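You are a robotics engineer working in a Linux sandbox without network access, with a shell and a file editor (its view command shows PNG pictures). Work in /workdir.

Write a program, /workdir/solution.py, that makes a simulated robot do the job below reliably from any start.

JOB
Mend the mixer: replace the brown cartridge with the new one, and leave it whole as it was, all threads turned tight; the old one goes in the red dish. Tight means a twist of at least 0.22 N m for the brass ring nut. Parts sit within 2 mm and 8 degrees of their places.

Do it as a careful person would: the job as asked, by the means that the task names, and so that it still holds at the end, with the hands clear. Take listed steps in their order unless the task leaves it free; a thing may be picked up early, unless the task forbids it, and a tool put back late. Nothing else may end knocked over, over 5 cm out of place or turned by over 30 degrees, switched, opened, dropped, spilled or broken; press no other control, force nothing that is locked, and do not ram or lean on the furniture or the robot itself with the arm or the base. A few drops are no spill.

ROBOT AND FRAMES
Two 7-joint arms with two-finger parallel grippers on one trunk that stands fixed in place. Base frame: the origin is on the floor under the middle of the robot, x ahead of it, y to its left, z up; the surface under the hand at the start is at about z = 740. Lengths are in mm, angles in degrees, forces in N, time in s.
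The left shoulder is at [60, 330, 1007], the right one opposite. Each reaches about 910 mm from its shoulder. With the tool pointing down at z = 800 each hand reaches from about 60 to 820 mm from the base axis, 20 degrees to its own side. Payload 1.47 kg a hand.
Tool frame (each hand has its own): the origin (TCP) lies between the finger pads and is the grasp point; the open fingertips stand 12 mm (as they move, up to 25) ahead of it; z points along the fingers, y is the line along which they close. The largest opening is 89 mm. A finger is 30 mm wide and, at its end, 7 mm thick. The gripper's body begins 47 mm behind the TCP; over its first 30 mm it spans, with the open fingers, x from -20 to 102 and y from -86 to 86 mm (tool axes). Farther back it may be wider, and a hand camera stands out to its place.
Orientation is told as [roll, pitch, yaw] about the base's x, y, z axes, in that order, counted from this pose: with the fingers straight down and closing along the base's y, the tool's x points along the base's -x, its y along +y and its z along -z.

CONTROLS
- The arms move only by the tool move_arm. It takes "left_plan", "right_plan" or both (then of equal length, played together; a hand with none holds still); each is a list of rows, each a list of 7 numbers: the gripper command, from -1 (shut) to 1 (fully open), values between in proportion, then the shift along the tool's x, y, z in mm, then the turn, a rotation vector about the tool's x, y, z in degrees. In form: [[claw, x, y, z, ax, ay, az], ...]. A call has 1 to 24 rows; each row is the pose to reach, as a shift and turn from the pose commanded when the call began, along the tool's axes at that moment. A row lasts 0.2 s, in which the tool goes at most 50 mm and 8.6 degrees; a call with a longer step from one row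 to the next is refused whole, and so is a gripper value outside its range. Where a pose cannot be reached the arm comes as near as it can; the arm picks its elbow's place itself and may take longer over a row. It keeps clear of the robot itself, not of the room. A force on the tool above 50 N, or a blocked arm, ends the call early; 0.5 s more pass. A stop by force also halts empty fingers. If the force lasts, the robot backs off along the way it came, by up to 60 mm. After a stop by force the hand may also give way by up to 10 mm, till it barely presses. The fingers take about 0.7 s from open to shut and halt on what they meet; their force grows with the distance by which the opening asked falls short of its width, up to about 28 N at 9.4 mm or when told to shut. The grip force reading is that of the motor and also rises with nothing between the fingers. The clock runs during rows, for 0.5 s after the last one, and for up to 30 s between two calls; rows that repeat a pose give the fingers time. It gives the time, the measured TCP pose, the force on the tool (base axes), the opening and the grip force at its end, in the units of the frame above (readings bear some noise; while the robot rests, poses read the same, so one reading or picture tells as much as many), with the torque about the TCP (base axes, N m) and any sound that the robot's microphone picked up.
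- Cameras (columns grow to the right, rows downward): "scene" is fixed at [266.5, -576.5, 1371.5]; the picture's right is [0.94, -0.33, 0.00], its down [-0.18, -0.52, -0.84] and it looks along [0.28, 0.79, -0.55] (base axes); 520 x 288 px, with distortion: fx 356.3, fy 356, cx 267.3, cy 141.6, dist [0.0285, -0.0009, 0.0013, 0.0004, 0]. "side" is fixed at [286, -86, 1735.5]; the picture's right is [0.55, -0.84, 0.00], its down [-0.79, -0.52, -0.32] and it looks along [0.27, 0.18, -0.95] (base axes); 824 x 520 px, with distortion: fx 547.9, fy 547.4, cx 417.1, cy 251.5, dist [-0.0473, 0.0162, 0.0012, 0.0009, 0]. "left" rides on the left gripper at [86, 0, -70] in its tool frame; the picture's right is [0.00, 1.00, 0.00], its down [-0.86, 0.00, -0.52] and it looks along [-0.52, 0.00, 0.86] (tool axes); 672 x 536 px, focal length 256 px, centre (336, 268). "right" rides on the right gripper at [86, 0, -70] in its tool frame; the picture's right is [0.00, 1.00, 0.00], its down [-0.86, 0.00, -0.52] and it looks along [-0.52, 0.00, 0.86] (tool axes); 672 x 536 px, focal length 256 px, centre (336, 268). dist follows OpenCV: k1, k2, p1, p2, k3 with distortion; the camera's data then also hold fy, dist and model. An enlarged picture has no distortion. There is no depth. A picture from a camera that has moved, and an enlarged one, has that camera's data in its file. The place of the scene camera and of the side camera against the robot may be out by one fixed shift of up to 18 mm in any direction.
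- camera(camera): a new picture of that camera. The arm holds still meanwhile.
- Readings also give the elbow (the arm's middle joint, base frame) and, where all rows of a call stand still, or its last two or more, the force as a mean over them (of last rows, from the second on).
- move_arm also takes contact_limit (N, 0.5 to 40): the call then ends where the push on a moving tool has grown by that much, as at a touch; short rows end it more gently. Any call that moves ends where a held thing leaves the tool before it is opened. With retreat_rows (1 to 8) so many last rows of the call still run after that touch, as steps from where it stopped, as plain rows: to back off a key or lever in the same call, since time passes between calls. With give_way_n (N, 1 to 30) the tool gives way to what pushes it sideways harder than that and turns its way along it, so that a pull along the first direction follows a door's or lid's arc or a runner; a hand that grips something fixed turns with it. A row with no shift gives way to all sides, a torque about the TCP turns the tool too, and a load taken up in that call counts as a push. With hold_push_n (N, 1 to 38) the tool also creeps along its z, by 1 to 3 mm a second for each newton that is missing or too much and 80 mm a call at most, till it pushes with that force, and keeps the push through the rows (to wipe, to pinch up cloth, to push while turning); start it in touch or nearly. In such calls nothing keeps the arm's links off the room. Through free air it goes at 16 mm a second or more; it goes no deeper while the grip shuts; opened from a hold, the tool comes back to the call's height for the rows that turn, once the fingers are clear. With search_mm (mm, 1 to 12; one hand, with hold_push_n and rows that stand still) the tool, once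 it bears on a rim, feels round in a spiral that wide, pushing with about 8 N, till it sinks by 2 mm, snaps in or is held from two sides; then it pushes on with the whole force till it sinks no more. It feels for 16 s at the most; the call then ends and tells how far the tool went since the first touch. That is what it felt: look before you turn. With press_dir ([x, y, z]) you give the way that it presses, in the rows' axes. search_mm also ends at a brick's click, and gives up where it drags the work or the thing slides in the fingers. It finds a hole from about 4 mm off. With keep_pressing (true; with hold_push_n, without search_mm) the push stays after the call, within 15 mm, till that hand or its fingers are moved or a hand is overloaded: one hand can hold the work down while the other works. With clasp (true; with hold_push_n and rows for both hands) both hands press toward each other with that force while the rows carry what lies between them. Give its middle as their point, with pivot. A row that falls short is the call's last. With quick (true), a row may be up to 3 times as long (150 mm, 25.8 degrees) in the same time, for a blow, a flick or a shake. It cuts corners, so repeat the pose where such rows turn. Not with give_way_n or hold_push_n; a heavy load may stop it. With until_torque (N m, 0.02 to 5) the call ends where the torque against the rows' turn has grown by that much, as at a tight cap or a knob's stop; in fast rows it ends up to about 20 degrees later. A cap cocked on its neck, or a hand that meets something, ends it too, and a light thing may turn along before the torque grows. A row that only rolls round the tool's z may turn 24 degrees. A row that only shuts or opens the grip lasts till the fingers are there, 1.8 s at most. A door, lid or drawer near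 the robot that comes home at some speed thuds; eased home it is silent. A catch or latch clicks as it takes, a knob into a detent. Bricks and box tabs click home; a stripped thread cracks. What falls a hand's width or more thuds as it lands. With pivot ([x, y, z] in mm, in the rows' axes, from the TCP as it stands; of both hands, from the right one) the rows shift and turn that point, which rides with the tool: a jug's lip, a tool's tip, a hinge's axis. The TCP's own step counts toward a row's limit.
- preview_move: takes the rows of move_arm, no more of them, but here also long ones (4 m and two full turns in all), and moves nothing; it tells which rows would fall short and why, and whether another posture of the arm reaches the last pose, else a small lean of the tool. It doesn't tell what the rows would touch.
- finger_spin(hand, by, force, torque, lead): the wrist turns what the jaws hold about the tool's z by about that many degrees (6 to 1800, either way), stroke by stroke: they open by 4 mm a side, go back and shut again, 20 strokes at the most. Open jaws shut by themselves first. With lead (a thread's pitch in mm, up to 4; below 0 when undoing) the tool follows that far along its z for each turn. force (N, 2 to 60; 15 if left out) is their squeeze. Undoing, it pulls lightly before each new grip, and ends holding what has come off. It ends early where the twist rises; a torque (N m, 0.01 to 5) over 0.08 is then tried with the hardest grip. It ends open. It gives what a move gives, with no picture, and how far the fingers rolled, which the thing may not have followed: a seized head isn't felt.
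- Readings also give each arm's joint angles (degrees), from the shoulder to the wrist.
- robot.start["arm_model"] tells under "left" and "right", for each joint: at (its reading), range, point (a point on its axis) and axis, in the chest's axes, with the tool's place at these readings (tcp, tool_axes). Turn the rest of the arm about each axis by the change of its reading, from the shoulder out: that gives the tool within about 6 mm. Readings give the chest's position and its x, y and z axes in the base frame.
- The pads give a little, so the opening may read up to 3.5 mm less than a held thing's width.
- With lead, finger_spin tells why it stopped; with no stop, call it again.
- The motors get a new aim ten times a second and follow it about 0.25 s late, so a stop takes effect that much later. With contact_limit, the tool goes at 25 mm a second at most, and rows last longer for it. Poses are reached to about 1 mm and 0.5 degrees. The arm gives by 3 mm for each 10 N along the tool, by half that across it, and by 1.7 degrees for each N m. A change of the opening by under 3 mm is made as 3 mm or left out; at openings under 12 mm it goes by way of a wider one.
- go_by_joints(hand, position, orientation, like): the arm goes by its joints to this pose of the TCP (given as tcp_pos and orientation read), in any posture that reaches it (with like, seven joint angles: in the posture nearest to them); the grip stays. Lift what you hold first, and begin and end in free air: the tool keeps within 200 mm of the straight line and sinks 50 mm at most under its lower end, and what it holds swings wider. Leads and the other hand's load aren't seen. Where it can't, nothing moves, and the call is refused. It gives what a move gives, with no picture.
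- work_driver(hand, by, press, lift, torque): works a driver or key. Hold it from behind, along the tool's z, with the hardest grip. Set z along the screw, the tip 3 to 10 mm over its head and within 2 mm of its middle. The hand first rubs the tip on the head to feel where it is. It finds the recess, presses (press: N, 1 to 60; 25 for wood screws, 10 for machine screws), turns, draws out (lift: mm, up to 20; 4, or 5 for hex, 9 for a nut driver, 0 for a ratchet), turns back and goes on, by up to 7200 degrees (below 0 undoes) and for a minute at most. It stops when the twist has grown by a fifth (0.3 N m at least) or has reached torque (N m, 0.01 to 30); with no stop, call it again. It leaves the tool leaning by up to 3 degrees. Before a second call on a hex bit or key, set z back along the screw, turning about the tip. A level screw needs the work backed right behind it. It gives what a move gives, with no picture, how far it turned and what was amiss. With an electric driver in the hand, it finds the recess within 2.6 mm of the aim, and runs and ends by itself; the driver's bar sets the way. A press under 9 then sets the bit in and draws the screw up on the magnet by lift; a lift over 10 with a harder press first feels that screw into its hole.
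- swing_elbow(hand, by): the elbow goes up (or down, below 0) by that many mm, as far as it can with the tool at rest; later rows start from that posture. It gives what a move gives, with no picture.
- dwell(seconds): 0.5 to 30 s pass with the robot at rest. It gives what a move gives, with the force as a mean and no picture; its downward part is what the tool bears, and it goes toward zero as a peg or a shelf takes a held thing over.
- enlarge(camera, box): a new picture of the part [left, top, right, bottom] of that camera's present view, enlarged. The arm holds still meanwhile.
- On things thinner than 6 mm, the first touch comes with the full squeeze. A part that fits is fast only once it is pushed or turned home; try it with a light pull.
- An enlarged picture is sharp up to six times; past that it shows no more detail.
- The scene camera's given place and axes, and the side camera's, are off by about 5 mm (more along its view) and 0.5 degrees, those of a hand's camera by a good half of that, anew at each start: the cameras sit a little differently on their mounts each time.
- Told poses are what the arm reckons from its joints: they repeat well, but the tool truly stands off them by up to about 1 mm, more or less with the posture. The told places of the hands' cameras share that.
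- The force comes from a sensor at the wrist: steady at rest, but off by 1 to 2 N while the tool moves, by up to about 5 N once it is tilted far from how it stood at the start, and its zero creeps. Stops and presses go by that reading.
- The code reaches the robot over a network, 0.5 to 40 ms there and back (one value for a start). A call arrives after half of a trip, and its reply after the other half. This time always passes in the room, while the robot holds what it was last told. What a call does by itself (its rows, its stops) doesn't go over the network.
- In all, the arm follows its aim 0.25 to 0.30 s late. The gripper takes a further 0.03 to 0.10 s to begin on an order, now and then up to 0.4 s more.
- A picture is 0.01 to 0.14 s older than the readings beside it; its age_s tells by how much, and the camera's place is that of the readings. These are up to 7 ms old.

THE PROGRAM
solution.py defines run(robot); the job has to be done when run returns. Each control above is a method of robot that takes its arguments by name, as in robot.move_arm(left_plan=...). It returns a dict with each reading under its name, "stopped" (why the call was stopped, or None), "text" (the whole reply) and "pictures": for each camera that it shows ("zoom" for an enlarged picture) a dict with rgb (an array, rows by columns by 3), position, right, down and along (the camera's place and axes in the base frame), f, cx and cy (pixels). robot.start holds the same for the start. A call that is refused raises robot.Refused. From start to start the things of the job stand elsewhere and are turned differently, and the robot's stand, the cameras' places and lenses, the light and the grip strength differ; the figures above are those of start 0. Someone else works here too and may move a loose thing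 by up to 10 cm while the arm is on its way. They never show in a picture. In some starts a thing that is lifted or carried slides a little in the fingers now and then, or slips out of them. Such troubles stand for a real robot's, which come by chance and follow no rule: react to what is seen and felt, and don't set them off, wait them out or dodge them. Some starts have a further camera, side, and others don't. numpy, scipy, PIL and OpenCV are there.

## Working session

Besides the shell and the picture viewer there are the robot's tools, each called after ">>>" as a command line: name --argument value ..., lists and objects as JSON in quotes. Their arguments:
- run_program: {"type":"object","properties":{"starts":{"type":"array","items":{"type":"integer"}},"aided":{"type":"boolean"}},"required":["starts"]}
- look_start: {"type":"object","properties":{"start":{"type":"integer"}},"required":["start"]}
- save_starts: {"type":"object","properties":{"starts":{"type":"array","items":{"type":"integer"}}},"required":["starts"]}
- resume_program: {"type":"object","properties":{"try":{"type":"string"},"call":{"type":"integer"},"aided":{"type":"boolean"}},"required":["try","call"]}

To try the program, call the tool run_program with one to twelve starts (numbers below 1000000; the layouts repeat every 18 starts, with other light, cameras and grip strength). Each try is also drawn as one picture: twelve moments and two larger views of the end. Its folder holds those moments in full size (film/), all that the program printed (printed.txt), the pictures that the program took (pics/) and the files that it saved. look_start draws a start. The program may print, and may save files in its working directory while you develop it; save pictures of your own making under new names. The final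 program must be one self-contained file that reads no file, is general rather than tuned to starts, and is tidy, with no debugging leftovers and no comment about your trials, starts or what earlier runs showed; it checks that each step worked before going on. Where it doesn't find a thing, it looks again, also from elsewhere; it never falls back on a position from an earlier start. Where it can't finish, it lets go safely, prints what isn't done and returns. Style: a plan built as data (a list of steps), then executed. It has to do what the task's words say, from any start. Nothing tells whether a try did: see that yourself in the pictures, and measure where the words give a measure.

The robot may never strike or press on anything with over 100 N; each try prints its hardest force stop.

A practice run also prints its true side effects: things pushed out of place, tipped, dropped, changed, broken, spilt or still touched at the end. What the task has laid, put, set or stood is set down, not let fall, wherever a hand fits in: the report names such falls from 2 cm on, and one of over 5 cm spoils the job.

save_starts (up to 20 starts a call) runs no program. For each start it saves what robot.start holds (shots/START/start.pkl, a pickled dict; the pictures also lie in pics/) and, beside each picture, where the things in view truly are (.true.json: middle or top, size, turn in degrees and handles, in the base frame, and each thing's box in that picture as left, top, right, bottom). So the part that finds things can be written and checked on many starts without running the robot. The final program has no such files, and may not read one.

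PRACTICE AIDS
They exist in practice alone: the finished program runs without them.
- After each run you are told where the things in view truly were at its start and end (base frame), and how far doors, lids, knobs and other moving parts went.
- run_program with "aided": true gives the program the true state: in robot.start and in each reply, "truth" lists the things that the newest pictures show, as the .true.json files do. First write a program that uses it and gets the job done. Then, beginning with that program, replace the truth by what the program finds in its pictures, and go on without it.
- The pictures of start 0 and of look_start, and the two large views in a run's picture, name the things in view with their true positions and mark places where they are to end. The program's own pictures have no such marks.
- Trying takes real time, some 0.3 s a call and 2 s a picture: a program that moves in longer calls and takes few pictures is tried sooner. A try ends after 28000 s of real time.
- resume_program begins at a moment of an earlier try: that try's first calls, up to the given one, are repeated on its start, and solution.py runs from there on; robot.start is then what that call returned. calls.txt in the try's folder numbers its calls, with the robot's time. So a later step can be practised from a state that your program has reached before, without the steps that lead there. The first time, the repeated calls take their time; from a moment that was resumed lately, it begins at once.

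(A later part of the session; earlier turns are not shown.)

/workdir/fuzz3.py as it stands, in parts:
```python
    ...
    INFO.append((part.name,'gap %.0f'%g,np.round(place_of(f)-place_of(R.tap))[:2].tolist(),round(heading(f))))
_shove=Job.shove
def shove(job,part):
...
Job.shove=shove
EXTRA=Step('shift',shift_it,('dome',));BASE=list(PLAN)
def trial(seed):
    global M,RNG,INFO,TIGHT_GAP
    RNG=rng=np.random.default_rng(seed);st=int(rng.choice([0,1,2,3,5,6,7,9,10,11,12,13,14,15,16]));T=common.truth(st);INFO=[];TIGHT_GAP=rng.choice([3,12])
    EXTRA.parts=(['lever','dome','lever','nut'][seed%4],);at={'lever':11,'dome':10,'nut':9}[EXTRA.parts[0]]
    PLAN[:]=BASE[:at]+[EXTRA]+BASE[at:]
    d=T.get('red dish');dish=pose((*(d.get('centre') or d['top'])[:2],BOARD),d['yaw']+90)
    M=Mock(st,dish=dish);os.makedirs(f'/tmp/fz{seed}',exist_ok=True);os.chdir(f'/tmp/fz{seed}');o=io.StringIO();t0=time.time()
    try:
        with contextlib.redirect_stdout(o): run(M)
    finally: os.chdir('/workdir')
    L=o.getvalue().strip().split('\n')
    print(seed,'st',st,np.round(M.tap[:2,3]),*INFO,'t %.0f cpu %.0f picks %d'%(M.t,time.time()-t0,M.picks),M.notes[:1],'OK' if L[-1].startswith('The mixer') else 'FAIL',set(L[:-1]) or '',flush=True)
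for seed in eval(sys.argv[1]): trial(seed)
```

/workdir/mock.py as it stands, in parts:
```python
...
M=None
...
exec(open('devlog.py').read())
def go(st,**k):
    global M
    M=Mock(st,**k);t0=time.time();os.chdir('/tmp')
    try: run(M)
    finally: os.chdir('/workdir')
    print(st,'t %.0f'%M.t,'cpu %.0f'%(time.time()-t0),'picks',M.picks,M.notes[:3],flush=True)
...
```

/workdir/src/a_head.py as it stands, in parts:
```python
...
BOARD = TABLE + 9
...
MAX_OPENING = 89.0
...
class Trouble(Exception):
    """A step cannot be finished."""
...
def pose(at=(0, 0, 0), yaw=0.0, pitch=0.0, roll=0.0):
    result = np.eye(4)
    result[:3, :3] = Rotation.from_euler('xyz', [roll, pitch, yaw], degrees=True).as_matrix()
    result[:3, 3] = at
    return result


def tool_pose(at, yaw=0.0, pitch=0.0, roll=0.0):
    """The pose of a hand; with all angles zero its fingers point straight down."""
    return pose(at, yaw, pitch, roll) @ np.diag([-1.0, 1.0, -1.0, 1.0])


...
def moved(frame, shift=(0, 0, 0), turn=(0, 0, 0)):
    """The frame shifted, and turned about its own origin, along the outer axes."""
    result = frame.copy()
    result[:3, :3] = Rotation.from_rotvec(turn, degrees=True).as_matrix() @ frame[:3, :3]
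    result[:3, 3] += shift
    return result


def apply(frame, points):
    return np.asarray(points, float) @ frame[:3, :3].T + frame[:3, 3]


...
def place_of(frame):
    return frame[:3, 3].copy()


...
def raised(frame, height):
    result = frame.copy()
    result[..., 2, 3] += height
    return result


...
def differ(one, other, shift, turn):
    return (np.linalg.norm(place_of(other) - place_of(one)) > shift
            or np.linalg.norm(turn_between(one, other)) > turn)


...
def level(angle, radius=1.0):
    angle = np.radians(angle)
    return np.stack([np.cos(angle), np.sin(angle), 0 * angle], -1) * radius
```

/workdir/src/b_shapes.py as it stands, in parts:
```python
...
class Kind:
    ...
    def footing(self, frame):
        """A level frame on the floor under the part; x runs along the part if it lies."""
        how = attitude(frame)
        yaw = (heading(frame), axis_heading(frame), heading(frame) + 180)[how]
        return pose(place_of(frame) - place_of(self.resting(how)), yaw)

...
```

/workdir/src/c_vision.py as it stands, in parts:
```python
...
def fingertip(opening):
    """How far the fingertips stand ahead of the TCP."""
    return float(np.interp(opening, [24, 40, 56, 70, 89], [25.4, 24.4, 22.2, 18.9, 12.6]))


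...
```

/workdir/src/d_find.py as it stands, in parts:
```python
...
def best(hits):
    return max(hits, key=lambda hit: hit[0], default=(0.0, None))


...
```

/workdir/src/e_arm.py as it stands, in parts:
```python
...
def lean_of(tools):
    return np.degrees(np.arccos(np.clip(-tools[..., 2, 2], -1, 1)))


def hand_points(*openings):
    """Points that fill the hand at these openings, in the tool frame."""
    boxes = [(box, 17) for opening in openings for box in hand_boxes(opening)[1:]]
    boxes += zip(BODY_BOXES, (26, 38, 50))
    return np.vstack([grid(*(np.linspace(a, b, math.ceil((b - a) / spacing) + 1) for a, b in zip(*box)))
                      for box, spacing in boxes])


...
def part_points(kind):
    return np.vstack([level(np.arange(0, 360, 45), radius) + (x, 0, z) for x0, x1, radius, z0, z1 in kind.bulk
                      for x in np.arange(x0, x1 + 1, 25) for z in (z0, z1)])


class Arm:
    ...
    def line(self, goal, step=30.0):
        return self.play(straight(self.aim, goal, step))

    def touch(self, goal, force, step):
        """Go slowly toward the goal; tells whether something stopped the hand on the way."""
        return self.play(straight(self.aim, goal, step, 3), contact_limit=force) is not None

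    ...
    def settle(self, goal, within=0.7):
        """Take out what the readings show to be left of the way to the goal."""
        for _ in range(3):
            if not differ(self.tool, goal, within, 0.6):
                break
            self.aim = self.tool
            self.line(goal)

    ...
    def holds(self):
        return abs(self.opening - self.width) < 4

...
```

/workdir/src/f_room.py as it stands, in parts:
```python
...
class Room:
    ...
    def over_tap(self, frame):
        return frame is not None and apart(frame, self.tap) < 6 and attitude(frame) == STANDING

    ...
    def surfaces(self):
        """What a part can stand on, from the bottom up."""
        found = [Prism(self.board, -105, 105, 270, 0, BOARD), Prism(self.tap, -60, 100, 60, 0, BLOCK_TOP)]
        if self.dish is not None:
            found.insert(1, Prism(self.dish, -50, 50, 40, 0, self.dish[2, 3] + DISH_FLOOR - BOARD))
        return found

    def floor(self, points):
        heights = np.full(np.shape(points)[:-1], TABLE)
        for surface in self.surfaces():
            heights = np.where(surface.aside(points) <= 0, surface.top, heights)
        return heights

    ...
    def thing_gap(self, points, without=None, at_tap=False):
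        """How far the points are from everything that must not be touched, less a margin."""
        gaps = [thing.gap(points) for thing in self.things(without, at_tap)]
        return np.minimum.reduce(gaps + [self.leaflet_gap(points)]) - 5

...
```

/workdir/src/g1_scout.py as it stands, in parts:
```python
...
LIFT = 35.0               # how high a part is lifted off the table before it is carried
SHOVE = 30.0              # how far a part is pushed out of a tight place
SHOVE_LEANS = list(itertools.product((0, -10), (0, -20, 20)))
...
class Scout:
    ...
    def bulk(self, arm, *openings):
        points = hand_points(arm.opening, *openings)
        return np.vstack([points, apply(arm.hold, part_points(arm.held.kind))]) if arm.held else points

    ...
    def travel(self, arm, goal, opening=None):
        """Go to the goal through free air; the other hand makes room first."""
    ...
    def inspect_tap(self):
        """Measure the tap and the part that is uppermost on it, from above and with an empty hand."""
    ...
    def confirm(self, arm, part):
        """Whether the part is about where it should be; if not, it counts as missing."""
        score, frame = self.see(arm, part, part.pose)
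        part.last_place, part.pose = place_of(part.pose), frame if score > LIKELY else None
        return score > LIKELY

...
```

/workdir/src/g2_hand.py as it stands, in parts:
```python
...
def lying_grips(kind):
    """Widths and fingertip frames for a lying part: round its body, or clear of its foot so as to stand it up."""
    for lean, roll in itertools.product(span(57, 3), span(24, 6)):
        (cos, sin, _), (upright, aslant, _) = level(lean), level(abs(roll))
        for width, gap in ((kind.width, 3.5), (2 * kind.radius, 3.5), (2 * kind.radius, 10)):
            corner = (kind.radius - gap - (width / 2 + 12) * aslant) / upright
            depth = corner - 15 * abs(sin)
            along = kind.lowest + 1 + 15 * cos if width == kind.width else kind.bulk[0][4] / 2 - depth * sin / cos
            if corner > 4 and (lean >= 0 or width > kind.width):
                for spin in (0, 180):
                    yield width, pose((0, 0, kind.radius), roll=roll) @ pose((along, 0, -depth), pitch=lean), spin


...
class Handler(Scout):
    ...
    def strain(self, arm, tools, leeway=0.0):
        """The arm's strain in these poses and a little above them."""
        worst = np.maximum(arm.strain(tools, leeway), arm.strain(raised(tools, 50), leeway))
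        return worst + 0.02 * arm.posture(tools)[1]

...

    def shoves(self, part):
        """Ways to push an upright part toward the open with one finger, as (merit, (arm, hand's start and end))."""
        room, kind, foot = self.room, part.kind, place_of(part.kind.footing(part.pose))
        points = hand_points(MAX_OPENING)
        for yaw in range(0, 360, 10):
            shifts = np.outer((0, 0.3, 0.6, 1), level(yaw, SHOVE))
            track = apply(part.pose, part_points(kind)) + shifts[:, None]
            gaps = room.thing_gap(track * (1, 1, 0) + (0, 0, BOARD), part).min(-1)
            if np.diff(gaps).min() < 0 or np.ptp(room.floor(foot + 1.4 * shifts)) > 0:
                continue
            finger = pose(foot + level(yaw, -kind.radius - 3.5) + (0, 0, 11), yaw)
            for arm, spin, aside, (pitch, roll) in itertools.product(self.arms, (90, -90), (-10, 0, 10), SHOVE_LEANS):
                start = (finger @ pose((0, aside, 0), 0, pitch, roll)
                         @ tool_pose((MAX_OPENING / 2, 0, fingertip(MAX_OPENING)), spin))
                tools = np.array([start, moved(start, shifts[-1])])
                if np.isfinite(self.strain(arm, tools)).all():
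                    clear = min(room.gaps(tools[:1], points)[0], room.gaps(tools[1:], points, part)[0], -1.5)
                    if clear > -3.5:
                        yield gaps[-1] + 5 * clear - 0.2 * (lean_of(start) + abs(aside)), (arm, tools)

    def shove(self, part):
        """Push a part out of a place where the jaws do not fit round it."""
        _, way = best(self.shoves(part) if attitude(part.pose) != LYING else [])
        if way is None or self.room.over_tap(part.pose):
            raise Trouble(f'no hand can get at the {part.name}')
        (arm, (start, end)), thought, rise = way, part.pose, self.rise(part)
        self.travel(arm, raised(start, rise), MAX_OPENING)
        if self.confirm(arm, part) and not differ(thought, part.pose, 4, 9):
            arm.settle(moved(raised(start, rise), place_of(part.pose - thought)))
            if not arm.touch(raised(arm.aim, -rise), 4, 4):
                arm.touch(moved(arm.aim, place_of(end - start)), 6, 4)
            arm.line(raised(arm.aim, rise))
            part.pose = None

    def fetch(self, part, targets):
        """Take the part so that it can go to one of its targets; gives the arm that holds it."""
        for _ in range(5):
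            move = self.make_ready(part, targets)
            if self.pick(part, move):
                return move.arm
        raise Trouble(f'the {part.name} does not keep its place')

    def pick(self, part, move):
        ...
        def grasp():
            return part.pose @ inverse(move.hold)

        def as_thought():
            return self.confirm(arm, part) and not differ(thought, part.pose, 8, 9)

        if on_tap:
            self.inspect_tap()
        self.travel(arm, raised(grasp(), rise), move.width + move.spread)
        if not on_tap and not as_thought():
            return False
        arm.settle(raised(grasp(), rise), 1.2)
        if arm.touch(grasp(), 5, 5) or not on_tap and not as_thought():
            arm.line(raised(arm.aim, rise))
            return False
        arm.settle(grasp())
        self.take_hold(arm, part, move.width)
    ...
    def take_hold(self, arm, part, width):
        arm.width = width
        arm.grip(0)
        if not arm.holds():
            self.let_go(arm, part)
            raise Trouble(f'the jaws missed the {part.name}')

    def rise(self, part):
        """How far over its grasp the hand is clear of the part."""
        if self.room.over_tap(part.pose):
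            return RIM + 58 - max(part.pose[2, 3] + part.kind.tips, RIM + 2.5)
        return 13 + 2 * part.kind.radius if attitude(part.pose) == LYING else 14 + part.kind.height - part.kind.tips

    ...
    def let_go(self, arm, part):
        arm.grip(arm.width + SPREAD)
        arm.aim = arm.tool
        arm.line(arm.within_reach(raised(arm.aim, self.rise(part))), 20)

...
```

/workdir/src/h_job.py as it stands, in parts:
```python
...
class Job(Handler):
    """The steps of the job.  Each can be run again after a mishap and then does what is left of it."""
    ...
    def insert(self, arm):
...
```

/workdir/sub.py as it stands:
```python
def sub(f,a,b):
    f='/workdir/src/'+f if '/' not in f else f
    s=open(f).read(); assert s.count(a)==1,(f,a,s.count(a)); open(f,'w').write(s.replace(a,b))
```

```bash
cd /workdir; awk '/carry_out\(lay dome/{f=1} f' runs/022_start13/trace.txt | grep "carry_out\|find_part\|find_in_hand\|choose\|!!\|HEARD\|STOP\|cand" | cut -c1-190 | head -130
```

```text
 128  236.1 carry_out(lay dome)
 128  236.1   choose(dome, list288) -> Move(168 left hold T[1.2, -4.4, 30.9, 105.0, -42.0, 0.0] -> P[689.2, -30.7, 773.5, -140.0, 90.0])
 130  241.5     find_part(dome, P[658.0, 338.1, 749.1, -180.0, 0.0]) -> (0.81, P[657.8, 338.9, 748.7, -180.0, 0.0])
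 133  244.1     find_part(dome, P[657.8, 338.9, 748.7, -180.0, 0.0]) -> (0.66, P[659.0, 336.1, 748.5, -180.0, 0.0])
 133  244.1     find_part(dome, P[657.8, 338.9, 768.7, 0.0, 180.0]) -> (0.58, P[657.2, 339.6, 768.3, 0.0, 180.0])
 145  264.6     find_part(dome, P[689.2, -30.7, 773.5, -140.0, 90.0]) -> (0.57, P[688.0, -29.1, 773.5, -139.8, 90.0])
 145  264.6     find_part(dome, P[673.9, -43.5, 773.5, 40.0, 90.0]) -> (0.39, P[673.1, -41.7, 773.5, 40.2, 90.0])
 149  274.8   find_part(dome, P[688.0, -29.1, 773.5, -139.8, 90.0]) -> (0.63, P[688.3, -29.3, 773.5, -139.9, 90.0])
 149  274.8   find_part(dome, P[672.8, -42.0, 773.5, 40.2, 90.0]) -> (0.30, P[673.6, -41.6, 773.5, 40.6, 90.0])
 152  279.2   find_part(dome, P[688.0, -29.1, 773.5, -139.8, 90.0]) -> (0.57, P[688.5, -29.1, 773.4, -140.0, 90.0])
 152  279.2   find_part(dome, P[672.8, -42.0, 773.5, 40.2, 90.0]) -> (0.28, P[674.1, -41.7, 773.5, 38.8, 90.0])
 155  284.3   find_part(dome, P[688.0, -29.1, 773.5, -139.8, 90.0]) -> (0.65, P[687.9, -29.3, 773.4, -140.0, 90.0])
 155  284.3   find_part(dome, P[672.8, -42.0, 773.5, 40.2, 90.0]) -> (0.33, P[675.5, -39.7, 773.5, 40.0, 90.0])
 159  294.7   find_part(dome, P[688.0, -29.1, 773.5, -139.8, 90.0]) -> (0.71, P[688.0, -29.1, 773.5, -139.8, 90.0])
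 159  294.7   find_part(dome, P[672.8, -42.0, 773.5, 40.2, 90.0]) -> (0.48, P[675.7, -39.4, 773.5, 40.1, 90.0])
 164  307.3   find_part(dome, P[688.0, -29.1, 773.5, -139.8, 90.0]) -> (0.72, P[688.0, -28.8, 773.5, -139.9, 90.0])
 164  307.3   choose(dome, list288) -> None
 164  307.3   choose(dome, list288) -> None
 164  307.3   choose(dome, list12) -> Move(125 right hold P[-9.4, -0.0, 9.5, 0.0, 87.0] -> P[530.5, 178.5, 773.5, 80.0, 90.0])
 169  329.4     find_part(dome, P[688.0, -29.1, 773.5, -139.8, 90.0]) -> (0.67, P[687.1, -26.8, 773.3, -140.0, 90.0])
 169  329.4     find_part(dome, P[672.8, -42.0, 773.5, 40.2, 90.0]) -> (0.41, P[674.9, -37.2, 773.3, 40.3, 90.0])
 172  333.9     find_part(dome, P[687.1, -26.8, 773.3, -140.0, 90.0]) -> (0.77, P[687.0, -26.5, 773.0, -139.9, 90.0])
 183  351.0     find_part(dome, P[533.9, 198.1, 773.5, -100.0, 90.0]) -> (0.61, P[533.8, 199.4, 773.3, -100.7, 90.0])
 183  351.0     find_part(dome, P[530.5, 178.5, 773.5, 80.0, 90.0]) -> (0.42, P[530.6, 183.7, 773.4, 79.0, 90.0])
 183  351.0   choose(dome, list288) -> Move(128 left hold T[-9.5, -1.0, 25.0, -174.0, 72.0, -0.0] -> P[657.6, 337.9, 749.0, -100.0, 0.0]) cpu 3.3
 191  374.3     find_part(dome, P[533.8, 199.4, 773.3, -100.7, 90.0]) -> (0.76, P[536.3, 198.8, 773.6, -101.2, 90.0])
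 194  378.5     find_part(dome, P[536.3, 198.8, 773.6, -101.2, 90.0]) -> (0.79, P[536.4, 199.0, 773.5, -101.7, 90.0])
 205  398.1     find_part(dome, P[657.6, 337.9, 769.0, 80.0, 180.0]) -> (0.88, P[657.5, 337.8, 769.1, 80.0, 180.0])
 209  404.8   find_part(dome, P[657.5, 337.8, 769.1, 80.0, 180.0]) -> (0.88, P[657.5, 337.5, 769.2, 80.0, 180.0])
 212  408.3   find_part(dome, P[657.5, 337.8, 769.1, 80.0, 180.0]) -> (0.86, P[658.1, 337.6, 769.1, 80.0, 180.0])
 215  412.6   find_part(dome, P[657.5, 337.8, 769.1, 80.0, 180.0]) -> (0.86, P[658.0, 337.4, 769.1, 80.0, 180.0])
 219  422.0   find_part(dome, P[657.5, 337.8, 769.1, 80.0, 180.0]) -> (0.78, P[657.3, 337.6, 769.1, 80.0, 180.0])
 224  432.7   find_part(dome, P[657.5, 337.8, 769.1, 80.0, 180.0]) -> (0.83, P[657.3, 337.9, 769.1, 80.0, 180.0])
 227  440.0     candidates(dome, 0, [627.1, 149.6, 769.0]) -> list5
 228  440.0     find_part(dome, P[657.1, 339.6, 749.0, 179.8, 0.0]) -> (0.38, P[659.8, 340.2, 749.0, 179.8, 0.0])
 228  440.0     find_part(dome, P[657.1, 339.6, 769.0, -0.2, 180.0]) -> (0.74, P[658.2, 337.4, 769.1, -0.2, 180.0])
 228  440.0 carry_out(lay nut)
 228  440.0   choose(ring nut, list192) -> Move(195 left hold T[-10.7, 6.2, 29.4, 150.0, 57.0, 0.0] -> P[523.8, 330.9, 769.0, 40.0, 90.0])
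 231  449.1     find_part(ring nut, P[530.5, 340.7, 748.8, -59.7, 0.0]) -> (0.90, P[530.0, 340.4, 748.6, -59.7, 0.0])
 233  451.3     find_part(ring nut, P[530.0, 340.4, 748.6, -59.7, 0.0]) -> (0.92, P[530.2, 340.5, 748.4, -60.4, 0.0])
 245  469.6     find_part(ring nut, P[523.8, 330.9, 769.0, 40.0, 90.0]) -> (0.80, P[525.5, 331.2, 768.7, 40.5, 90.0])
 249  478.4   find_part(ring nut, P[525.5, 331.2, 768.7, 40.5, 90.0]) -> (0.84, P[524.9, 330.8, 768.7, 40.4, 90.0])
 252  482.2   find_part(ring nut, P[525.5, 331.2, 768.7, 40.5, 90.0]) -> (0.67, P[525.3, 331.1, 768.6, 41.1, 90.0])
 252  482.2   find_part(ring nut, P[543.0, 346.1, 768.7, -139.5, 90.0]) -> (0.56, P[542.2, 345.9, 768.7, -138.7, 90.0])
 255  486.4   find_part(ring nut, P[525.5, 331.2, 768.7, 40.5, 90.0]) -> (0.80, P[525.1, 330.8, 768.7, 40.3, 90.0])
 259  495.8   find_part(ring nut, P[525.5, 331.2, 768.7, 40.5, 90.0]) -> (0.64, P[525.1, 331.1, 768.7, 40.5, 90.0])
 259  495.8   find_part(ring nut, P[543.0, 346.1, 768.7, -139.5, 90.0]) -> (0.46, P[548.3, 350.9, 768.7, -139.5, 90.0])
 264  506.6   find_part(ring nut, P[525.5, 331.2, 768.7, 40.5, 90.0]) -> (0.74, P[525.4, 331.7, 768.7, 40.0, 90.0])
 264  506.6   choose(ring nut, list288) -> Move(132 left hold P[-16.5, 3.5, 23.3, -12.0, 102.0] -> P[532.6, 338.3, 749.0, -80.0, 0.0])
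 267  516.0     find_part(ring nut, P[525.5, 331.2, 768.7, 40.5, 90.0]) -> (0.77, P[525.0, 330.6, 768.6, 39.7, 90.0])
 270  519.8     find_part(ring nut, P[525.0, 330.6, 768.6, 39.7, 90.0]) -> (0.84, P[524.9, 330.7, 768.4, 40.6, 90.0])
 287  545.3     find_part(ring nut, P[582.6, 338.2, 772.0, 120.0, 180.0]) -> (0.88, P[583.2, 337.3, 771.8, 120.0, 180.0])
 291  552.6   find_part(ring nut, P[583.2, 337.3, 771.8, 120.0, 180.0]) -> (0.88, P[583.6, 337.3, 771.7, 120.0, 180.0])
 294  556.4   find_part(ring nut, P[583.2, 337.3, 771.8, 120.0, 180.0]) -> (0.85, P[583.7, 337.8, 771.7, 120.0, 180.0])
 297  560.4   find_part(ring nut, P[583.2, 337.3, 771.8, 120.0, 180.0]) -> (0.85, P[583.6, 337.2, 771.7, 120.0, 180.0])
 301  569.7   find_part(ring nut, P[583.2, 337.3, 771.8, 120.0, 180.0]) -> (0.87, P[583.1, 337.5, 771.7, 120.0, 180.0])
 306  580.3   find_part(ring nut, P[583.2, 337.3, 771.8, 120.0, 180.0]) -> (0.85, P[583.4, 337.9, 771.8, 120.0, 180.0])
 309  587.7     candidates(ring nut, 0, [627.1, 149.6, 769.0]) -> list5
 310  587.7     find_part(ring nut, P[583.1, 335.6, 749.0, 179.8, 0.0]) -> (0.59, P[583.8, 336.1, 749.0, 166.9, 0.0])
 310  587.7     find_part(ring nut, P[583.1, 335.6, 772.0, -0.2, 180.0]) -> (0.84, P[583.8, 336.6, 771.9, -0.2, 180.0])
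 310  587.7 carry_out(put the old cartridge in the dish)
 310  587.7   choose(old cartridge, list324) -> Move(5 left hold P[0.0, 0.0, 66.4, 15.0, 180.0] -> P[572.3, -121.7, 753.0, 179.9, 0.0])
 319  601.7       find_in_hand(P[626.9, 89.4, 872.4, -180.0, 0.1]) -> (0.71, P[627.3, 89.8, 872.2, 179.1, 0.2])
 321  607.0     find_in_hand(P[571.1, -121.8, 788.4, 179.5, 0.2]) -> (0.75, P[571.2, -121.8, 788.4, 179.3, 0.3])
 327  616.1     find_part(old cartridge, P[571.5, -124.2, 753.0, 179.9, 0.0]) -> (0.76, P[570.8, -124.7, 752.9, -179.5, 0.0])
 330  619.5   find_part(old cartridge, P[570.8, -124.7, 752.9, -179.5, 0.0]) -> (0.71, P[571.1, -124.8, 752.9, -177.7, 0.0])
 330  619.5 carry_out(set the new cartridge in)
 333  623.4   choose(new cartridge, list1) -> Move(8 left hold P[-0.0, -0.0, 66.4, 75.0, 180.0] -> P[626.8, 89.3, 819.0, 179.8, 0.0])
 335  627.6     find_part(new cartridge, P[682.7, 237.6, 749.0, 160.8, 0.0]) -> (0.76, P[683.3, 237.5, 748.9, 160.0, 0.0])
 339  632.0     find_part(new cartridge, P[683.3, 237.5, 748.9, 160.0, 0.0]) -> (0.77, P[683.2, 237.6, 748.6, 159.5, 0.0])
 343  636.7       find_in_hand(P[683.4, 237.8, 783.8, 159.5, 0.0]) -> (0.79, P[683.5, 238.1, 783.8, 159.6, 0.3])
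 345  641.6     find_in_hand(P[627.5, 89.5, 872.7, 179.7, 0.4]) -> (0.79, P[627.4, 89.3, 872.7, 179.7, 0.6])
 358  658.4 carry_out(screw the ring nut tight)
 361  660.2   choose(ring nut, list1) -> None
 361  660.2   choose(ring nut, list288) -> None
 361  660.2   choose(ring nut, list192) -> Move(187 left hold P[-0.0, 8.4, -7.6, 90.0, 20.0] -> P[530.6, 349.6, 769.0, -80.0, 90.0])
 363  667.6     find_part(ring nut, P[583.8, 336.6, 771.9, -0.2, 180.0]) -> (0.84, P[583.2, 337.4, 771.8, -0.2, 180.0])
 366  670.3     find_part(ring nut, P[583.2, 337.4, 771.8, -0.2, 180.0]) -> (0.86, P[583.1, 338.1, 771.7, -0.2, 180.0])
 370  675.2       find_in_hand(T[582.7, 338.1, 806.5, 179.8, -0.0, 0.0]) -> (0.85, T[583.0, 337.8, 806.6, 179.7, 0.1, 0.5])
 372  679.9     find_in_hand(P[530.5, 349.2, 803.4, -80.0, 89.9]) -> (0.79, P[530.4, 349.5, 803.9, -80.1, 89.9])
 377  687.6     find_part(ring nut, P[530.6, 349.6, 769.0, -80.0, 90.0]) -> (0.83, P[531.4, 349.9, 769.0, -80.0, 90.0])
 377  687.6   choose(ring nut, list1) -> None
 377  687.6   choose(ring nut, list288) -> Move(121 left hold P[-11.0, 0.0, 24.3, 0.0, 105.0] -> P[532.6, 338.3, 749.0, -100.0, 0.0]) cpu 3.4
 379  695.0     find_part(ring nut, P[531.4, 349.9, 769.0, -80.0, 90.0]) -> (0.78, P[532.0, 348.7, 768.8, -80.1, 90.0])
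 382  698.7     find_part(ring nut, P[532.0, 348.7, 768.8, -80.1, 90.0]) -> (0.85, P[531.7, 348.9, 768.5, -80.1, 90.0])
 385  702.9       find_in_hand(P[531.6, 349.9, 803.8, -80.1, 89.9]) -> (0.78, P[531.2, 350.9, 803.6, -80.1, 91.0])
 387  708.2     find_in_hand(P[532.4, 338.2, 783.5, -99.8, 0.2]) -> (0.80, P[532.4, 338.0, 783.3, -99.8, 0.2])
 392  715.4     find_part(ring nut, P[532.6, 338.3, 749.0, -100.0, 0.0]) -> (0.90, P[532.9, 338.8, 748.8, -100.9, 0.0])
 392  715.4   choose(ring nut, list1) -> Move(19 left hold P[0.0, -0.0, 31.5, 30.0, 180.0] -> P[627.4, 88.7, 853.5, 179.7, 0.0])
 394  720.9     find_part(ring nut, P[532.9, 338.8, 748.8, -100.9, 0.0]) -> (0.96, P[532.9, 339.0, 748.8, -100.6, 0.0])
 397  723.5     find_part(ring nut, P[532.9, 339.0, 748.8, -100.6, 0.0]) -> (0.96, P[532.9, 339.0, 748.8, -100.3, 0.0])
 400  727.4       find_in_hand(P[533.1, 339.1, 783.9, -100.3, 0.0]) -> (0.84, P[533.1, 339.2, 783.8, -100.3, 0.2])
 402  733.2     find_in_hand(P[628.1, 89.5, 908.7, 179.9, 0.2]) -> (0.80, P[629.8, 90.5, 907.4, 179.0, 1.1])
 450  845.0   STOP stopped in row 20 (left hand): the torque grew by the amount asked; the commanded pose is now the measured one
 463  859.0 carry_out(snap the dome on)
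 466  861.2   choose(dome, list1) -> None
 466  861.2   choose(dome, list288) -> None
 466  861.2   choose(dome, list384) -> Move(161 left hold P[-1.3, 4.7, -8.5, 105.0, 12.0] -> P[680.9, 347.7, 773.5, -80.0, 90.0])
 468  870.3     find_part(dome, P[658.2, 337.4, 769.1, -0.2, 180.0]) -> (0.76, P[657.8, 337.3, 769.3, -0.2, 180.0])
 470  872.2     find_part(dome, P[657.8, 337.3, 769.3, -0.2, 180.0]) -> (0.74, P[657.6, 336.9, 769.3, -0.2, 180.0])
 473  876.5       find_in_hand(T[657.5, 337.2, 804.0, 179.8, -0.1, -0.0]) -> (0.66, T[657.7, 338.4, 802.8, 179.4, 1.6, 1.0])
 475  881.6     find_in_hand(P[679.9, 348.2, 808.7, -79.9, 90.0]) -> (0.65, P[679.0, 349.1, 809.5, -81.6, 91.0])
 480  889.3     find_part(dome, P[680.9, 347.7, 773.5, -80.0, 90.0]) -> (0.69, P[691.4, 349.9, 773.6, -80.0, 90.0])
 480  889.3     find_part(dome, P[684.4, 328.0, 773.5, 100.0, 90.0]) -> (0.40, P[694.2, 334.0, 773.5, 100.1, 90.0])
 480  889.3   choose(dome, list1) -> None
 480  889.3   choose(dome, list288) -> Move(114 left hold T[-12.7, -2.7, 25.0, -168.0, 72.0, -0.0] -> P[682.4, 262.9, 749.0, -100.0, 0.0]) cpu 3.2
 482  897.3     find_part(dome, P[691.4, 349.9, 773.6, -80.0, 90.0]) -> (0.70, P[691.4, 349.6, 773.5, -80.0, 90.0])
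 482  897.3     find_part(dome, P[694.9, 330.2, 773.6, 100.0, 90.0]) -> (0.34, P[694.3, 333.7, 773.6, 100.2, 90.0])
 484  901.1     find_part(dome, P[691.4, 349.6, 773.5, -80.0, 90.0]) -> (0.76, P[691.2, 349.5, 773.6, -80.4, 90.0])
 490  907.2       find_in_hand(P[691.3, 349.6, 808.0, -80.4, 90.0]) -> (0.66, P[691.5, 349.8, 807.9, -80.5, 89.8])
 492  911.9     find_in_hand(P[682.8, 263.1, 783.3, -99.7, 0.3]) -> (0.83, P[682.8, 263.3, 783.6, -99.7, 0.3])
 497  919.0     find_part(dome, P[682.4, 262.9, 749.0, -100.0, 0.0]) -> (0.86, P[682.7, 263.1, 749.1, -100.0, 0.0])
 497  919.0   choose(dome, list1) -> Move(11 left hold P[-0.0, -0.0, 28.4, 15.0, 180.0] -> P[627.3, 89.2, 858.0, 179.3, 0.0])
 499  923.3     find_part(dome, P[682.7, 263.1, 749.1, -100.0, 0.0]) -> (0.85, P[682.7, 262.5, 749.1, -100.0, 0.0])
 501  925.2     find_part(dome, P[682.7, 262.5, 749.1, -100.0, 0.0]) -> (0.91, P[682.6, 262.6, 749.1, -100.0, 0.0])
 504  929.0       find_in_hand(P[683.0, 262.2, 784.0, -100.1, 0.0]) -> (0.71, P[682.9, 262.2, 784.0, -100.1, 0.1])
 506  934.5     find_in_hand(P[626.4, 89.9, 909.0, 179.6, 0.2]) -> (0.71, P[626.8, 89.9, 908.7, 179.6, 0.6])
 526  957.9   HEARD snap
 530  961.4 carry_out(snap the lever on)
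 533  963.1   choose(lever, list1) -> Move(3 left hold P[-0.0, -0.0, 28.2, 30.0, 180.0] -> P[627.5, 89.0, 879.0, 177.2, 0.0])
 535  966.9     find_part(lever, P[582.3, 263.2, 749.2, -179.9, 0.0]) -> (0.80, P[582.5, 263.0, 749.4, -179.9, 0.0])
 538  970.1     find_part(lever, P[582.5, 263.0, 749.4, -179.9, 0.0]) -> (0.83, P[582.3, 263.1, 749.3, -179.9, 0.0])
 541  974.5       find_in_hand(P[582.0, 262.6, 783.8, -179.9, 0.0]) -> (0.81, P[582.0, 263.1, 783.6, 179.8, 0.5])
 543  979.2     find_in_hand(P[626.8, 89.3, 909.2, 177.4, 0.3]) -> (0.78, P[626.5, 89.2, 909.3, 177.8, 0.4])
 565 1000.7   HEARD snap
 569 1004.0 carry_out(see that the old cartridge is in the dish)
 572 1007.1   find_part(old cartridge, P[571.1, -124.8, 752.9, -177.7, 0.0]) -> (0.71, P[570.7, -125.5, 752.9, -177.8, 0.0])
 572 1007.1 carry_out(take the hands away)
```

```bash
cd /workdir; python - <<'E'
from sub import sub
sub('g2_hand.py','''            along = kind.lowest + 1 + 15 * cos if width == kind.width else kind.bulk[0][4] / 2 - depth * sin / cos
            if corner > 4 and (lean >= 0 or width > kind.width):
''','''            middle = kind.lowest + 9 if width == kind.width else kind.bulk[0][4] / 2
            along = kind.lowest + 1 + 15 * cos if width == kind.width else middle - depth * sin / cos
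            overlap = (middle - along) * sin + depth * cos
            if corner > 4 and overlap > -1 and (lean >= 0 or width > kind.width):
''')
sub('g2_hand.py','''        def as_thought():
            return self.confirm(arm, part) and not differ(thought, part.pose, 8, 9)

        if on_tap:
            self.inspect_tap()
        self.travel(arm, raised(grasp(), rise), move.width + move.spread)
        if not on_tap and not as_thought():
            return False
        arm.settle(raised(grasp(), rise), 1.2)
        if arm.touch(grasp(), 5, 5) or not on_tap and not as_thought():
''','''        def as_thought():
            if on_tap or (arm.tool @ arm.mount)[2, 3] < kind.footing(thought)[2, 3] + LOWEST_VIEW:
                return True
            return self.confirm(arm, part) and not differ(thought, part.pose, 8, 9)

        if on_tap:
            self.inspect_tap()
        self.travel(arm, raised(grasp(), rise), move.width + move.spread)
        if not as_thought():
            return False
        arm.settle(raised(grasp(), rise), 1.2)
        if arm.touch(grasp(), 5, 5) or not as_thought():
''')
sub('g2_hand.py','''        if not arm.holds():
            self.let_go(arm, part)
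            raise Trouble(f'the jaws missed the {part.name}')
''','''        if not arm.holds():
            self.let_go(arm, part)
            if not self.room.over_tap(part.pose):
                part.pose = None
            raise Trouble(f'the jaws missed the {part.name}')
''')
sub('g1_scout.py','''SHOVE = 30.0''','''LOWEST_VIEW = 42.0        # a camera that is nearer to the table than this cannot tell distances on it
SHOVE = 30.0''')
E
grep -n "last_place" src/*.py | cut -c1-170; (OMP_NUM_THREADS=1 timeout 570 python fuzz2.py "range(16)" > /tmp/f1.txt 2>&1 &  OMP_NUM_THREADS=1 timeout 570 python fuzz.py "range(0,24)" > /tmp/f2.txt 2>&1; wait); cat /tmp/f1.txt /tmp/f2.txt | cut -c1-250
```

```text
src/b_shapes.py:159:    last_place: np.ndarray = None     # where to look first when it is missing
src/g1_scout.py:93:                part.last_place = place_of(arm.tool @ arm.hold)
src/g1_scout.py:190:            top.pose, top.last_place = None, place_of(room.tap)
src/g1_scout.py:204:        part.last_place, part.pose = place_of(part.pose), frame if score > LIKELY else None
src/g1_scout.py:213:        if part.last_place is not None:
src/g1_scout.py:214:            places.insert(0, part.last_place)
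src/g1_scout.py:215:            if apart(pose(part.last_place), room.tap) < 40 and self.fell_on_tap(part):
0 st 14 [627.  90.] ('dome', 2, [-156.0, -44.0], '', np.float64(740.0)) t 511 cpu 16 picks 9 [] OK 
1 st 9 [627.  90.] ('ring nut', 1, [-51.0, -16.0], -89, np.float64(775.0)) t 463 cpu 11 picks 7 [] OK 
2 st 14 [627.  90.] ('dome', 2, [-20.0, 127.0], '', np.float64(749.0)) t 524 cpu 14 picks 9 [] OK 
3 st 14 [627.  90.] ('ring nut', 1, [12.0, 146.0], -150, np.float64(749.0)) t 519 cpu 12 picks 7 [] OK 
4 st 12 [627. -10.] ('dome', 2, [-167.0, -12.0], '', np.float64(740.0)) t 542 cpu 16 picks 10 [] OK 
5 st 12 [627. -10.] ('ring nut', 2, [40.0, -105.0], '', np.float64(749.0)) t 597 cpu 15 picks 8 [] OK 
6 st 7 [527. 190.] ('dome', 1, [-88.0, -97.0], 119, np.float64(749.0)) t 460 cpu 10 picks 8 [] OK 
7 st 16 [577. 140.] ('ring nut', 2, [114.0, -86.0], '', np.float64(740.0)) t 459 cpu 9 picks 6 [] OK 
8 st 12 [627. -10.] ('dome', 1, [-96.0, -127.0], 54, np.float64(749.0)) t 540 cpu 14 picks 10 [] OK 
9 st 7 [527. 190.] ('ring nut', 2, [-28.0, 119.0], '', np.float64(749.0)) t 458 cpu 8 picks 6 [] OK 
10 st 13 [627.  90.] ('dome', 2, [-25.0, 120.0], '', np.float64(749.0)) t 497 cpu 11 picks 9 [] OK 
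11 st 2 [577.  90.] ('ring nut', 1, [118.0, -40.0], 133, np.float64(740.0)) t 220 cpu 14 picks 4 [] FAIL {'screw the ring nut tight: no hand can get at the ring nut'}
12 st 11 [627.  40.] ('dome', 2, [16.0, 129.0], '', np.float64(749.0)) t 509 cpu 10 picks 9 [] OK 
13 st 15 [677. 140.] ('ring nut', 1, [117.0, -41.0], 1, np.float64(740.0)) t 476 cpu 9 picks 7 [] OK 
14 st 2 [577.  90.] ('dome', 2, [-86.0, 103.0], '', np.float64(749.0)) t 469 cpu 9 picks 8 [] OK 
15 st 15 [677. 140.] ('ring nut', 2, [37.0, -84.0], '', np.float64(749.0)) t 510 cpu 10 picks 7 [] OK 
0 st 15 lying [-35. -96.] -67 t 466 cpu 10 picks 8 [] OK 
1 st 8 lying [ 105. -153.] 33 t 465 cpu 10 picks 8 [] OK 
2 st 15 lying [-23. -96.] -123 t 468 cpu 9 picks 8 [] OK 
3 st 14 stand [135. -90.]  t 446 cpu 6 picks 7 [] OK 
4 st 13 stand [ 117. -186.]  t 459 cpu 6 picks 7 [] OK 
5 st 12 lying [  85. -161.] 19 t 524 cpu 13 picks 9 [] OK 
6 st 8 lying [  89. -169.] 34 t 468 cpu 11 picks 8 [] OK 
7 st 17 lying [ 86. -49.] -19 t 481 cpu 13 picks 8 [] OK 
8 st 12 stand [ 108. -108.]  t 508 cpu 10 picks 8 [] OK 
9 st 7 stand [  55. -150.]  t 410 cpu 7 picks 6 [] OK 
10 st 13 stand [  36. -233.]  t 451 cpu 7 picks 7 [] OK 
11 st 2 stand [  21. -119.]  t 403 cpu 5 picks 6 [] OK 
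12 st 11 stand [  47. -220.]  t 461 cpu 7 picks 7 [] OK 
13 st 16 lying [  45. -186.] 28 t 442 cpu 8 picks 7 [] OK 
14 st 2 stand [  13. -106.]  t 399 cpu 6 picks 6 [] OK 
15 st 16 lying [  84. -109.] 83 t 458 cpu 11 picks 8 [] OK 
16 st 9 lying [ 137. -214.] -71 t 493 cpu 9 picks 8 [] OK 
17 st 13 lying [103. -97.] 77 t 35 cpu 8 picks 0 [] FAIL {'stand the new cartridge ready: no hand can get at the new cartridge'}
18 st 16 stand [  14. -126.]  t 401 cpu 4 picks 6 [] OK 
19 st 10 lying [ 113. -180.] 112 t 34 cpu 8 picks 0 [] FAIL {'stand the new cartridge ready: no hand can get at the new cartridge'}
20 st 16 stand [ -36. -112.]  t 394 cpu 4 picks 6 [] OK 
21 st 5 stand [  15. -136.]  t 403 cpu 4 picks 6 [] OK 
22 st 13 stand [ 157. -159.]  t 469 cpu 5 picks 7 [] OK 
23 st 0 lying [ -42. -129.] -125 t 34 cpu 13 picks 0 [] FAIL {'stand the new cartridge ready: no hand can get at the new cartridge'}
```

```bash
cd /workdir; python - <<'E'
s=open('src/g2_hand.py').read()
a=s.index('    def shoves(self, part):');b=s.index('    def fetch(self, part, targets):')
s=s[:a]+'''    def shoves(self, part):
        """Ways to push a part toward the open with one finger, as (merit, (arm, the hand's start and end)))."""
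        room, kind, points = self.room, part.kind, hand_points(MAX_OPENING)
        body = apply(part.pose, part_points(replace(kind, bulk=kind.bulk[:1])))
        foot = np.r_[body.mean(0)[:2], kind.footing(part.pose)[2, 3]]
        steps = [surface for surface in room.surfaces() if surface.top > foot[2] + 6]
        for yaw in range(0, 360, 10):
            shifts = np.outer((0, 0.3, 0.6, 1), level(yaw, SHOVE))
            track = (apply(part.pose, part_points(kind)) + shifts[:, None]) * (1, 1, 0) + (0, 0, BOARD)
            gaps = np.min([room.thing_gap(track, part)] + [step.aside(track) + 10 for step in steps], axis=(0, 2))
            if gaps[-1] < gaps.max() or np.ptp(room.floor(foot + 1.4 * shifts)) > 0:
                continue
            finger = pose(foot + level(yaw, min((body - foot) @ level(yaw)) - 4) + (0, 0, 11), yaw)
            for arm, spin, aside, (pitch, roll) in itertools.product(self.arms, (90, -90), (-10, 0, 10), SHOVE_LEANS):
                start = (finger @ pose((0, aside, 0), 0, pitch, roll)
                         @ tool_pose((MAX_OPENING / 2, 0, fingertip(MAX_OPENING)), spin))
                tools = np.array([start, moved(start, shifts[-1])])
                if np.isfinite(self.strain(arm, tools)).all():
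                    clear = min(room.gaps(tools[:1], points)[0], room.gaps(tools[1:], points, part)[0], -1.5)
                    if clear > -3.5:
                        yield gaps[-1] + 5 * clear - 0.2 * (lean_of(start) + abs(aside)), (arm, tools)

    def shove(self, part):
        """Push a part out of a place where the jaws do not fit round it."""
        way = None if self.room.over_tap(part.pose) else best(self.shoves(part))[1]
        if way is None:
            raise Trouble(f'no hand can get at the {part.name}')
        (arm, (start, end)), thought, rise = way, part.pose, self.rise(part)
        self.travel(arm, raised(start, rise), MAX_OPENING)
        if self.confirm(arm, part) and not differ(thought, part.pose, 4, 9):
            arm.settle(moved(raised(start, rise), place_of(part.pose - thought)))
            if not arm.touch(raised(arm.aim, -rise), 4, 4):
                arm.touch(moved(arm.aim, place_of(end - start)), 6, 4)
            arm.line(raised(arm.aim, rise))
            part.pose = None

'''+s[b:]
open('src/g2_hand.py','w').write(s)
m=open('mock.py').read()
m=m.replace("def go(st,**k):",'''SHOVED=[]
_shove=Job.shove
def shove(job,part):
    _,way=best(job.shoves(part));_shove(job,part)
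    if part.pose is None and way:
        d=place_of(way[1][1]-way[1][0])*26/30;M.P[part.name]=moved(M.P[part.name],d);M.notes.insert(0,('shove',way[0].side,np.round(d[:2]).tolist()))
Job.shove=shove
def go(st,**k):''')
open('mock.py','w').write(m)
f=open('fuzz3.py').read();a=f.index('_shove=Job.shove');b=f.index('EXTRA=Step');open('fuzz3.py','w').write(f[:a]+f[b:])
E
sed -i 's/M.notes\[:1\]/M.notes[:3]/' fuzz.py fuzz2.py fuzz3.py
(OMP_NUM_THREADS=1 timeout 570 python fuzz2.py "[11]+list(range(16,40))" > /tmp/f1.txt 2>&1 &  (OMP_NUM_THREADS=1 timeout 270 python fuzz.py "[17,19,23]+list(range(24,36))";  OMP_NUM_THREADS=1 timeout 290 python t35.py 1 30 | grep "FAIL\|^30") > /tmp/f2.txt 2>&1; wait); cat /tmp/f1.txt /tmp/f2.txt | cut -c1-250
```

```text
11 st 2 [577.  90.] ('ring nut', 1, [118.0, -40.0], 133, np.float64(740.0)) t 220 cpu 15 picks 4 [] FAIL {'screw the ring nut tight: no hand can get at the ring nut'}
16 st 10 [627. 190.] ('dome', 1, [154.0, 21.0], -53, np.float64(740.0)) t 469 cpu 7 picks 8 [] OK 
17 st 13 [627.  90.] ('ring nut', 2, [62.0, 99.0], '', np.float64(749.0)) t 490 cpu 9 picks 7 [] OK 
18 st 15 [677. 140.] ('dome', 2, [131.0, -86.0], '', np.float64(740.0)) t 509 cpu 13 picks 10 [] OK 
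19 st 10 [627. 190.] ('ring nut', 2, [8.0, -105.0], '', np.float64(749.0)) t 457 cpu 7 picks 6 [] OK 
20 st 15 [677. 140.] ('dome', 1, [52.0, -138.0], 2, np.float64(749.0)) t 490 cpu 10 picks 9 [] OK 
21 st 5 [527.  40.] ('ring nut', 2, [-106.0, -83.0], '', np.float64(749.0)) t 452 cpu 7 picks 6 [] OK 
22 st 13 [627.  90.] ('dome', 1, [152.0, -12.0], -59, np.float64(740.0)) t 490 cpu 9 picks 9 [] OK 
23 st 0 [577.  90.] ('ring nut', 2, [-147.0, -40.0], '', np.float64(740.0)) t 446 cpu 8 picks 6 [] OK 
24 st 6 [677. 140.] ('dome', 1, [-20.0, -92.0], 20, np.float64(749.0)) t 498 cpu 9 picks 9 [] OK 
25 st 9 [627.  90.] ('ring nut', 1, [-88.0, 115.0], 53, np.float64(749.0)) t 472 cpu 6 picks 7 [] OK 
26 st 14 [627.  90.] ('dome', 2, [109.0, -26.0], '', np.float64(740.0)) t 535 cpu 11 picks 10 [] OK 
27 st 0 [577.  90.] ('ring nut', 1, [-86.0, 111.0], 97, np.float64(749.0)) t 433 cpu 5 picks 6 [] OK 
28 st 11 [627.  40.] ('dome', 1, [-74.0, 136.0], -18, np.float64(749.0)) t 499 cpu 8 picks 9 [] OK 
29 st 16 [577. 140.] ('ring nut', 1, [152.0, -17.0], -133, np.float64(740.0)) t 441 cpu 5 picks 6 [] OK 
30 st 1 [677.  40.] ('dome', 2, [13.0, -123.0], '', np.float64(749.0)) t 558 cpu 10 picks 10 ['reach left [559.26 120.67 917.25] 373 29', 'reach left [545.56 143.71 917.25] 354 29', 'reach left [545.56 143.71 917.25] 354 29'] OK 
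31 st 10 [627. 190.] ('ring nut', 2, [119.0, 54.0], '', np.float64(740.0)) t 462 cpu 7 picks 6 [] OK 
32 st 15 [677. 140.] ('dome', 2, [163.0, -29.0], '', np.float64(740.0)) t 497 cpu 9 picks 9 [] OK 
33 st 15 [677. 140.] ('ring nut', 2, [-89.0, 109.0], '', np.float64(749.0)) t 479 cpu 8 picks 7 [] OK 
34 st 0 [577.  90.] ('dome', 1, [37.0, -151.0], -36, np.float64(749.0)) t 451 cpu 9 picks 8 [] OK 
35 st 1 [677.  40.] ('ring nut', 1, [-157.0, 42.0], -19, np.float64(740.0)) t 543 cpu 10 picks 8 [] OK 
36 st 6 [677. 140.] ('dome', 1, [-89.0, -135.0], 78, np.float64(749.0)) t 493 cpu 10 picks 9 [] OK 
37 st 2 [577.  90.] ('ring nut', 1, [-159.0, 52.0], 23, np.float64(740.0)) t 455 cpu 8 picks 6 [] OK 
38 st 3 [577. -10.] ('dome', 1, [146.0, 37.0], 179, np.float64(740.0)) t 545 cpu 12 picks 10 [] OK 
39 st 16 [577. 140.] ('ring nut', 2, [121.0, -48.0], '', np.float64(740.0)) t 499 cpu 10 picks 6 [] OK 
17 st 13 lying [103. -97.] 77 t 35 cpu 10 picks 0 [] FAIL {'stand the new cartridge ready: no hand can get at the new cartridge'}
19 st 10 lying [ 113. -180.] 112 t 34 cpu 16 picks 0 [] FAIL {'stand the new cartridge ready: no hand can get at the new cartridge'}
23 st 0 lying [ -42. -129.] -125 t 505 cpu 15 picks 8 [('shove', 'left', [-26.0, 5.0]), ('shove', 'left', [26.0, 0.0])] OK 
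24 st 6 stand [ -11. -144.]  t 402 cpu 4 picks 6 [] OK 
25 st 9 lying [ 112. -151.] 1 t 492 cpu 8 picks 8 [] OK 
26 st 15 stand [-30. -94.]  t 437 cpu 6 picks 7 [] OK 
27 st 0 lying [  13. -103.] -20 t 434 cpu 7 picks 7 [] OK 
28 st 11 lying [ 122. -248.] 18 t 490 cpu 8 picks 8 [] OK 
29 st 16 stand [  55. -100.]  t 406 cpu 4 picks 6 [] OK 
30 st 1 stand [  44. -144.]  t 505 cpu 7 picks 8 [] OK 
31 st 9 stand [ 142. -121.]  t 465 cpu 5 picks 7 [] OK 
32 st 15 lying [ -77. -141.] -113 t 465 cpu 7 picks 8 [] OK 
33 st 15 lying [  -4. -110.] 6 t 478 cpu 9 picks 9 [] OK 
34 st 1 stand [  96. -184.]  t 502 cpu 6 picks 8 [] OK 
35 st 1 stand [ -23. -132.]  t 467 cpu 6 picks 8 [] OK 
1 [677.  40.] [-27. -87.] -147 [('l', -26.0, 0.0, 0), 'FAIL'] 2 s
7 [527. 190.] [ 45. -93.] 41 ['FAIL'] 1 s
30 2
```

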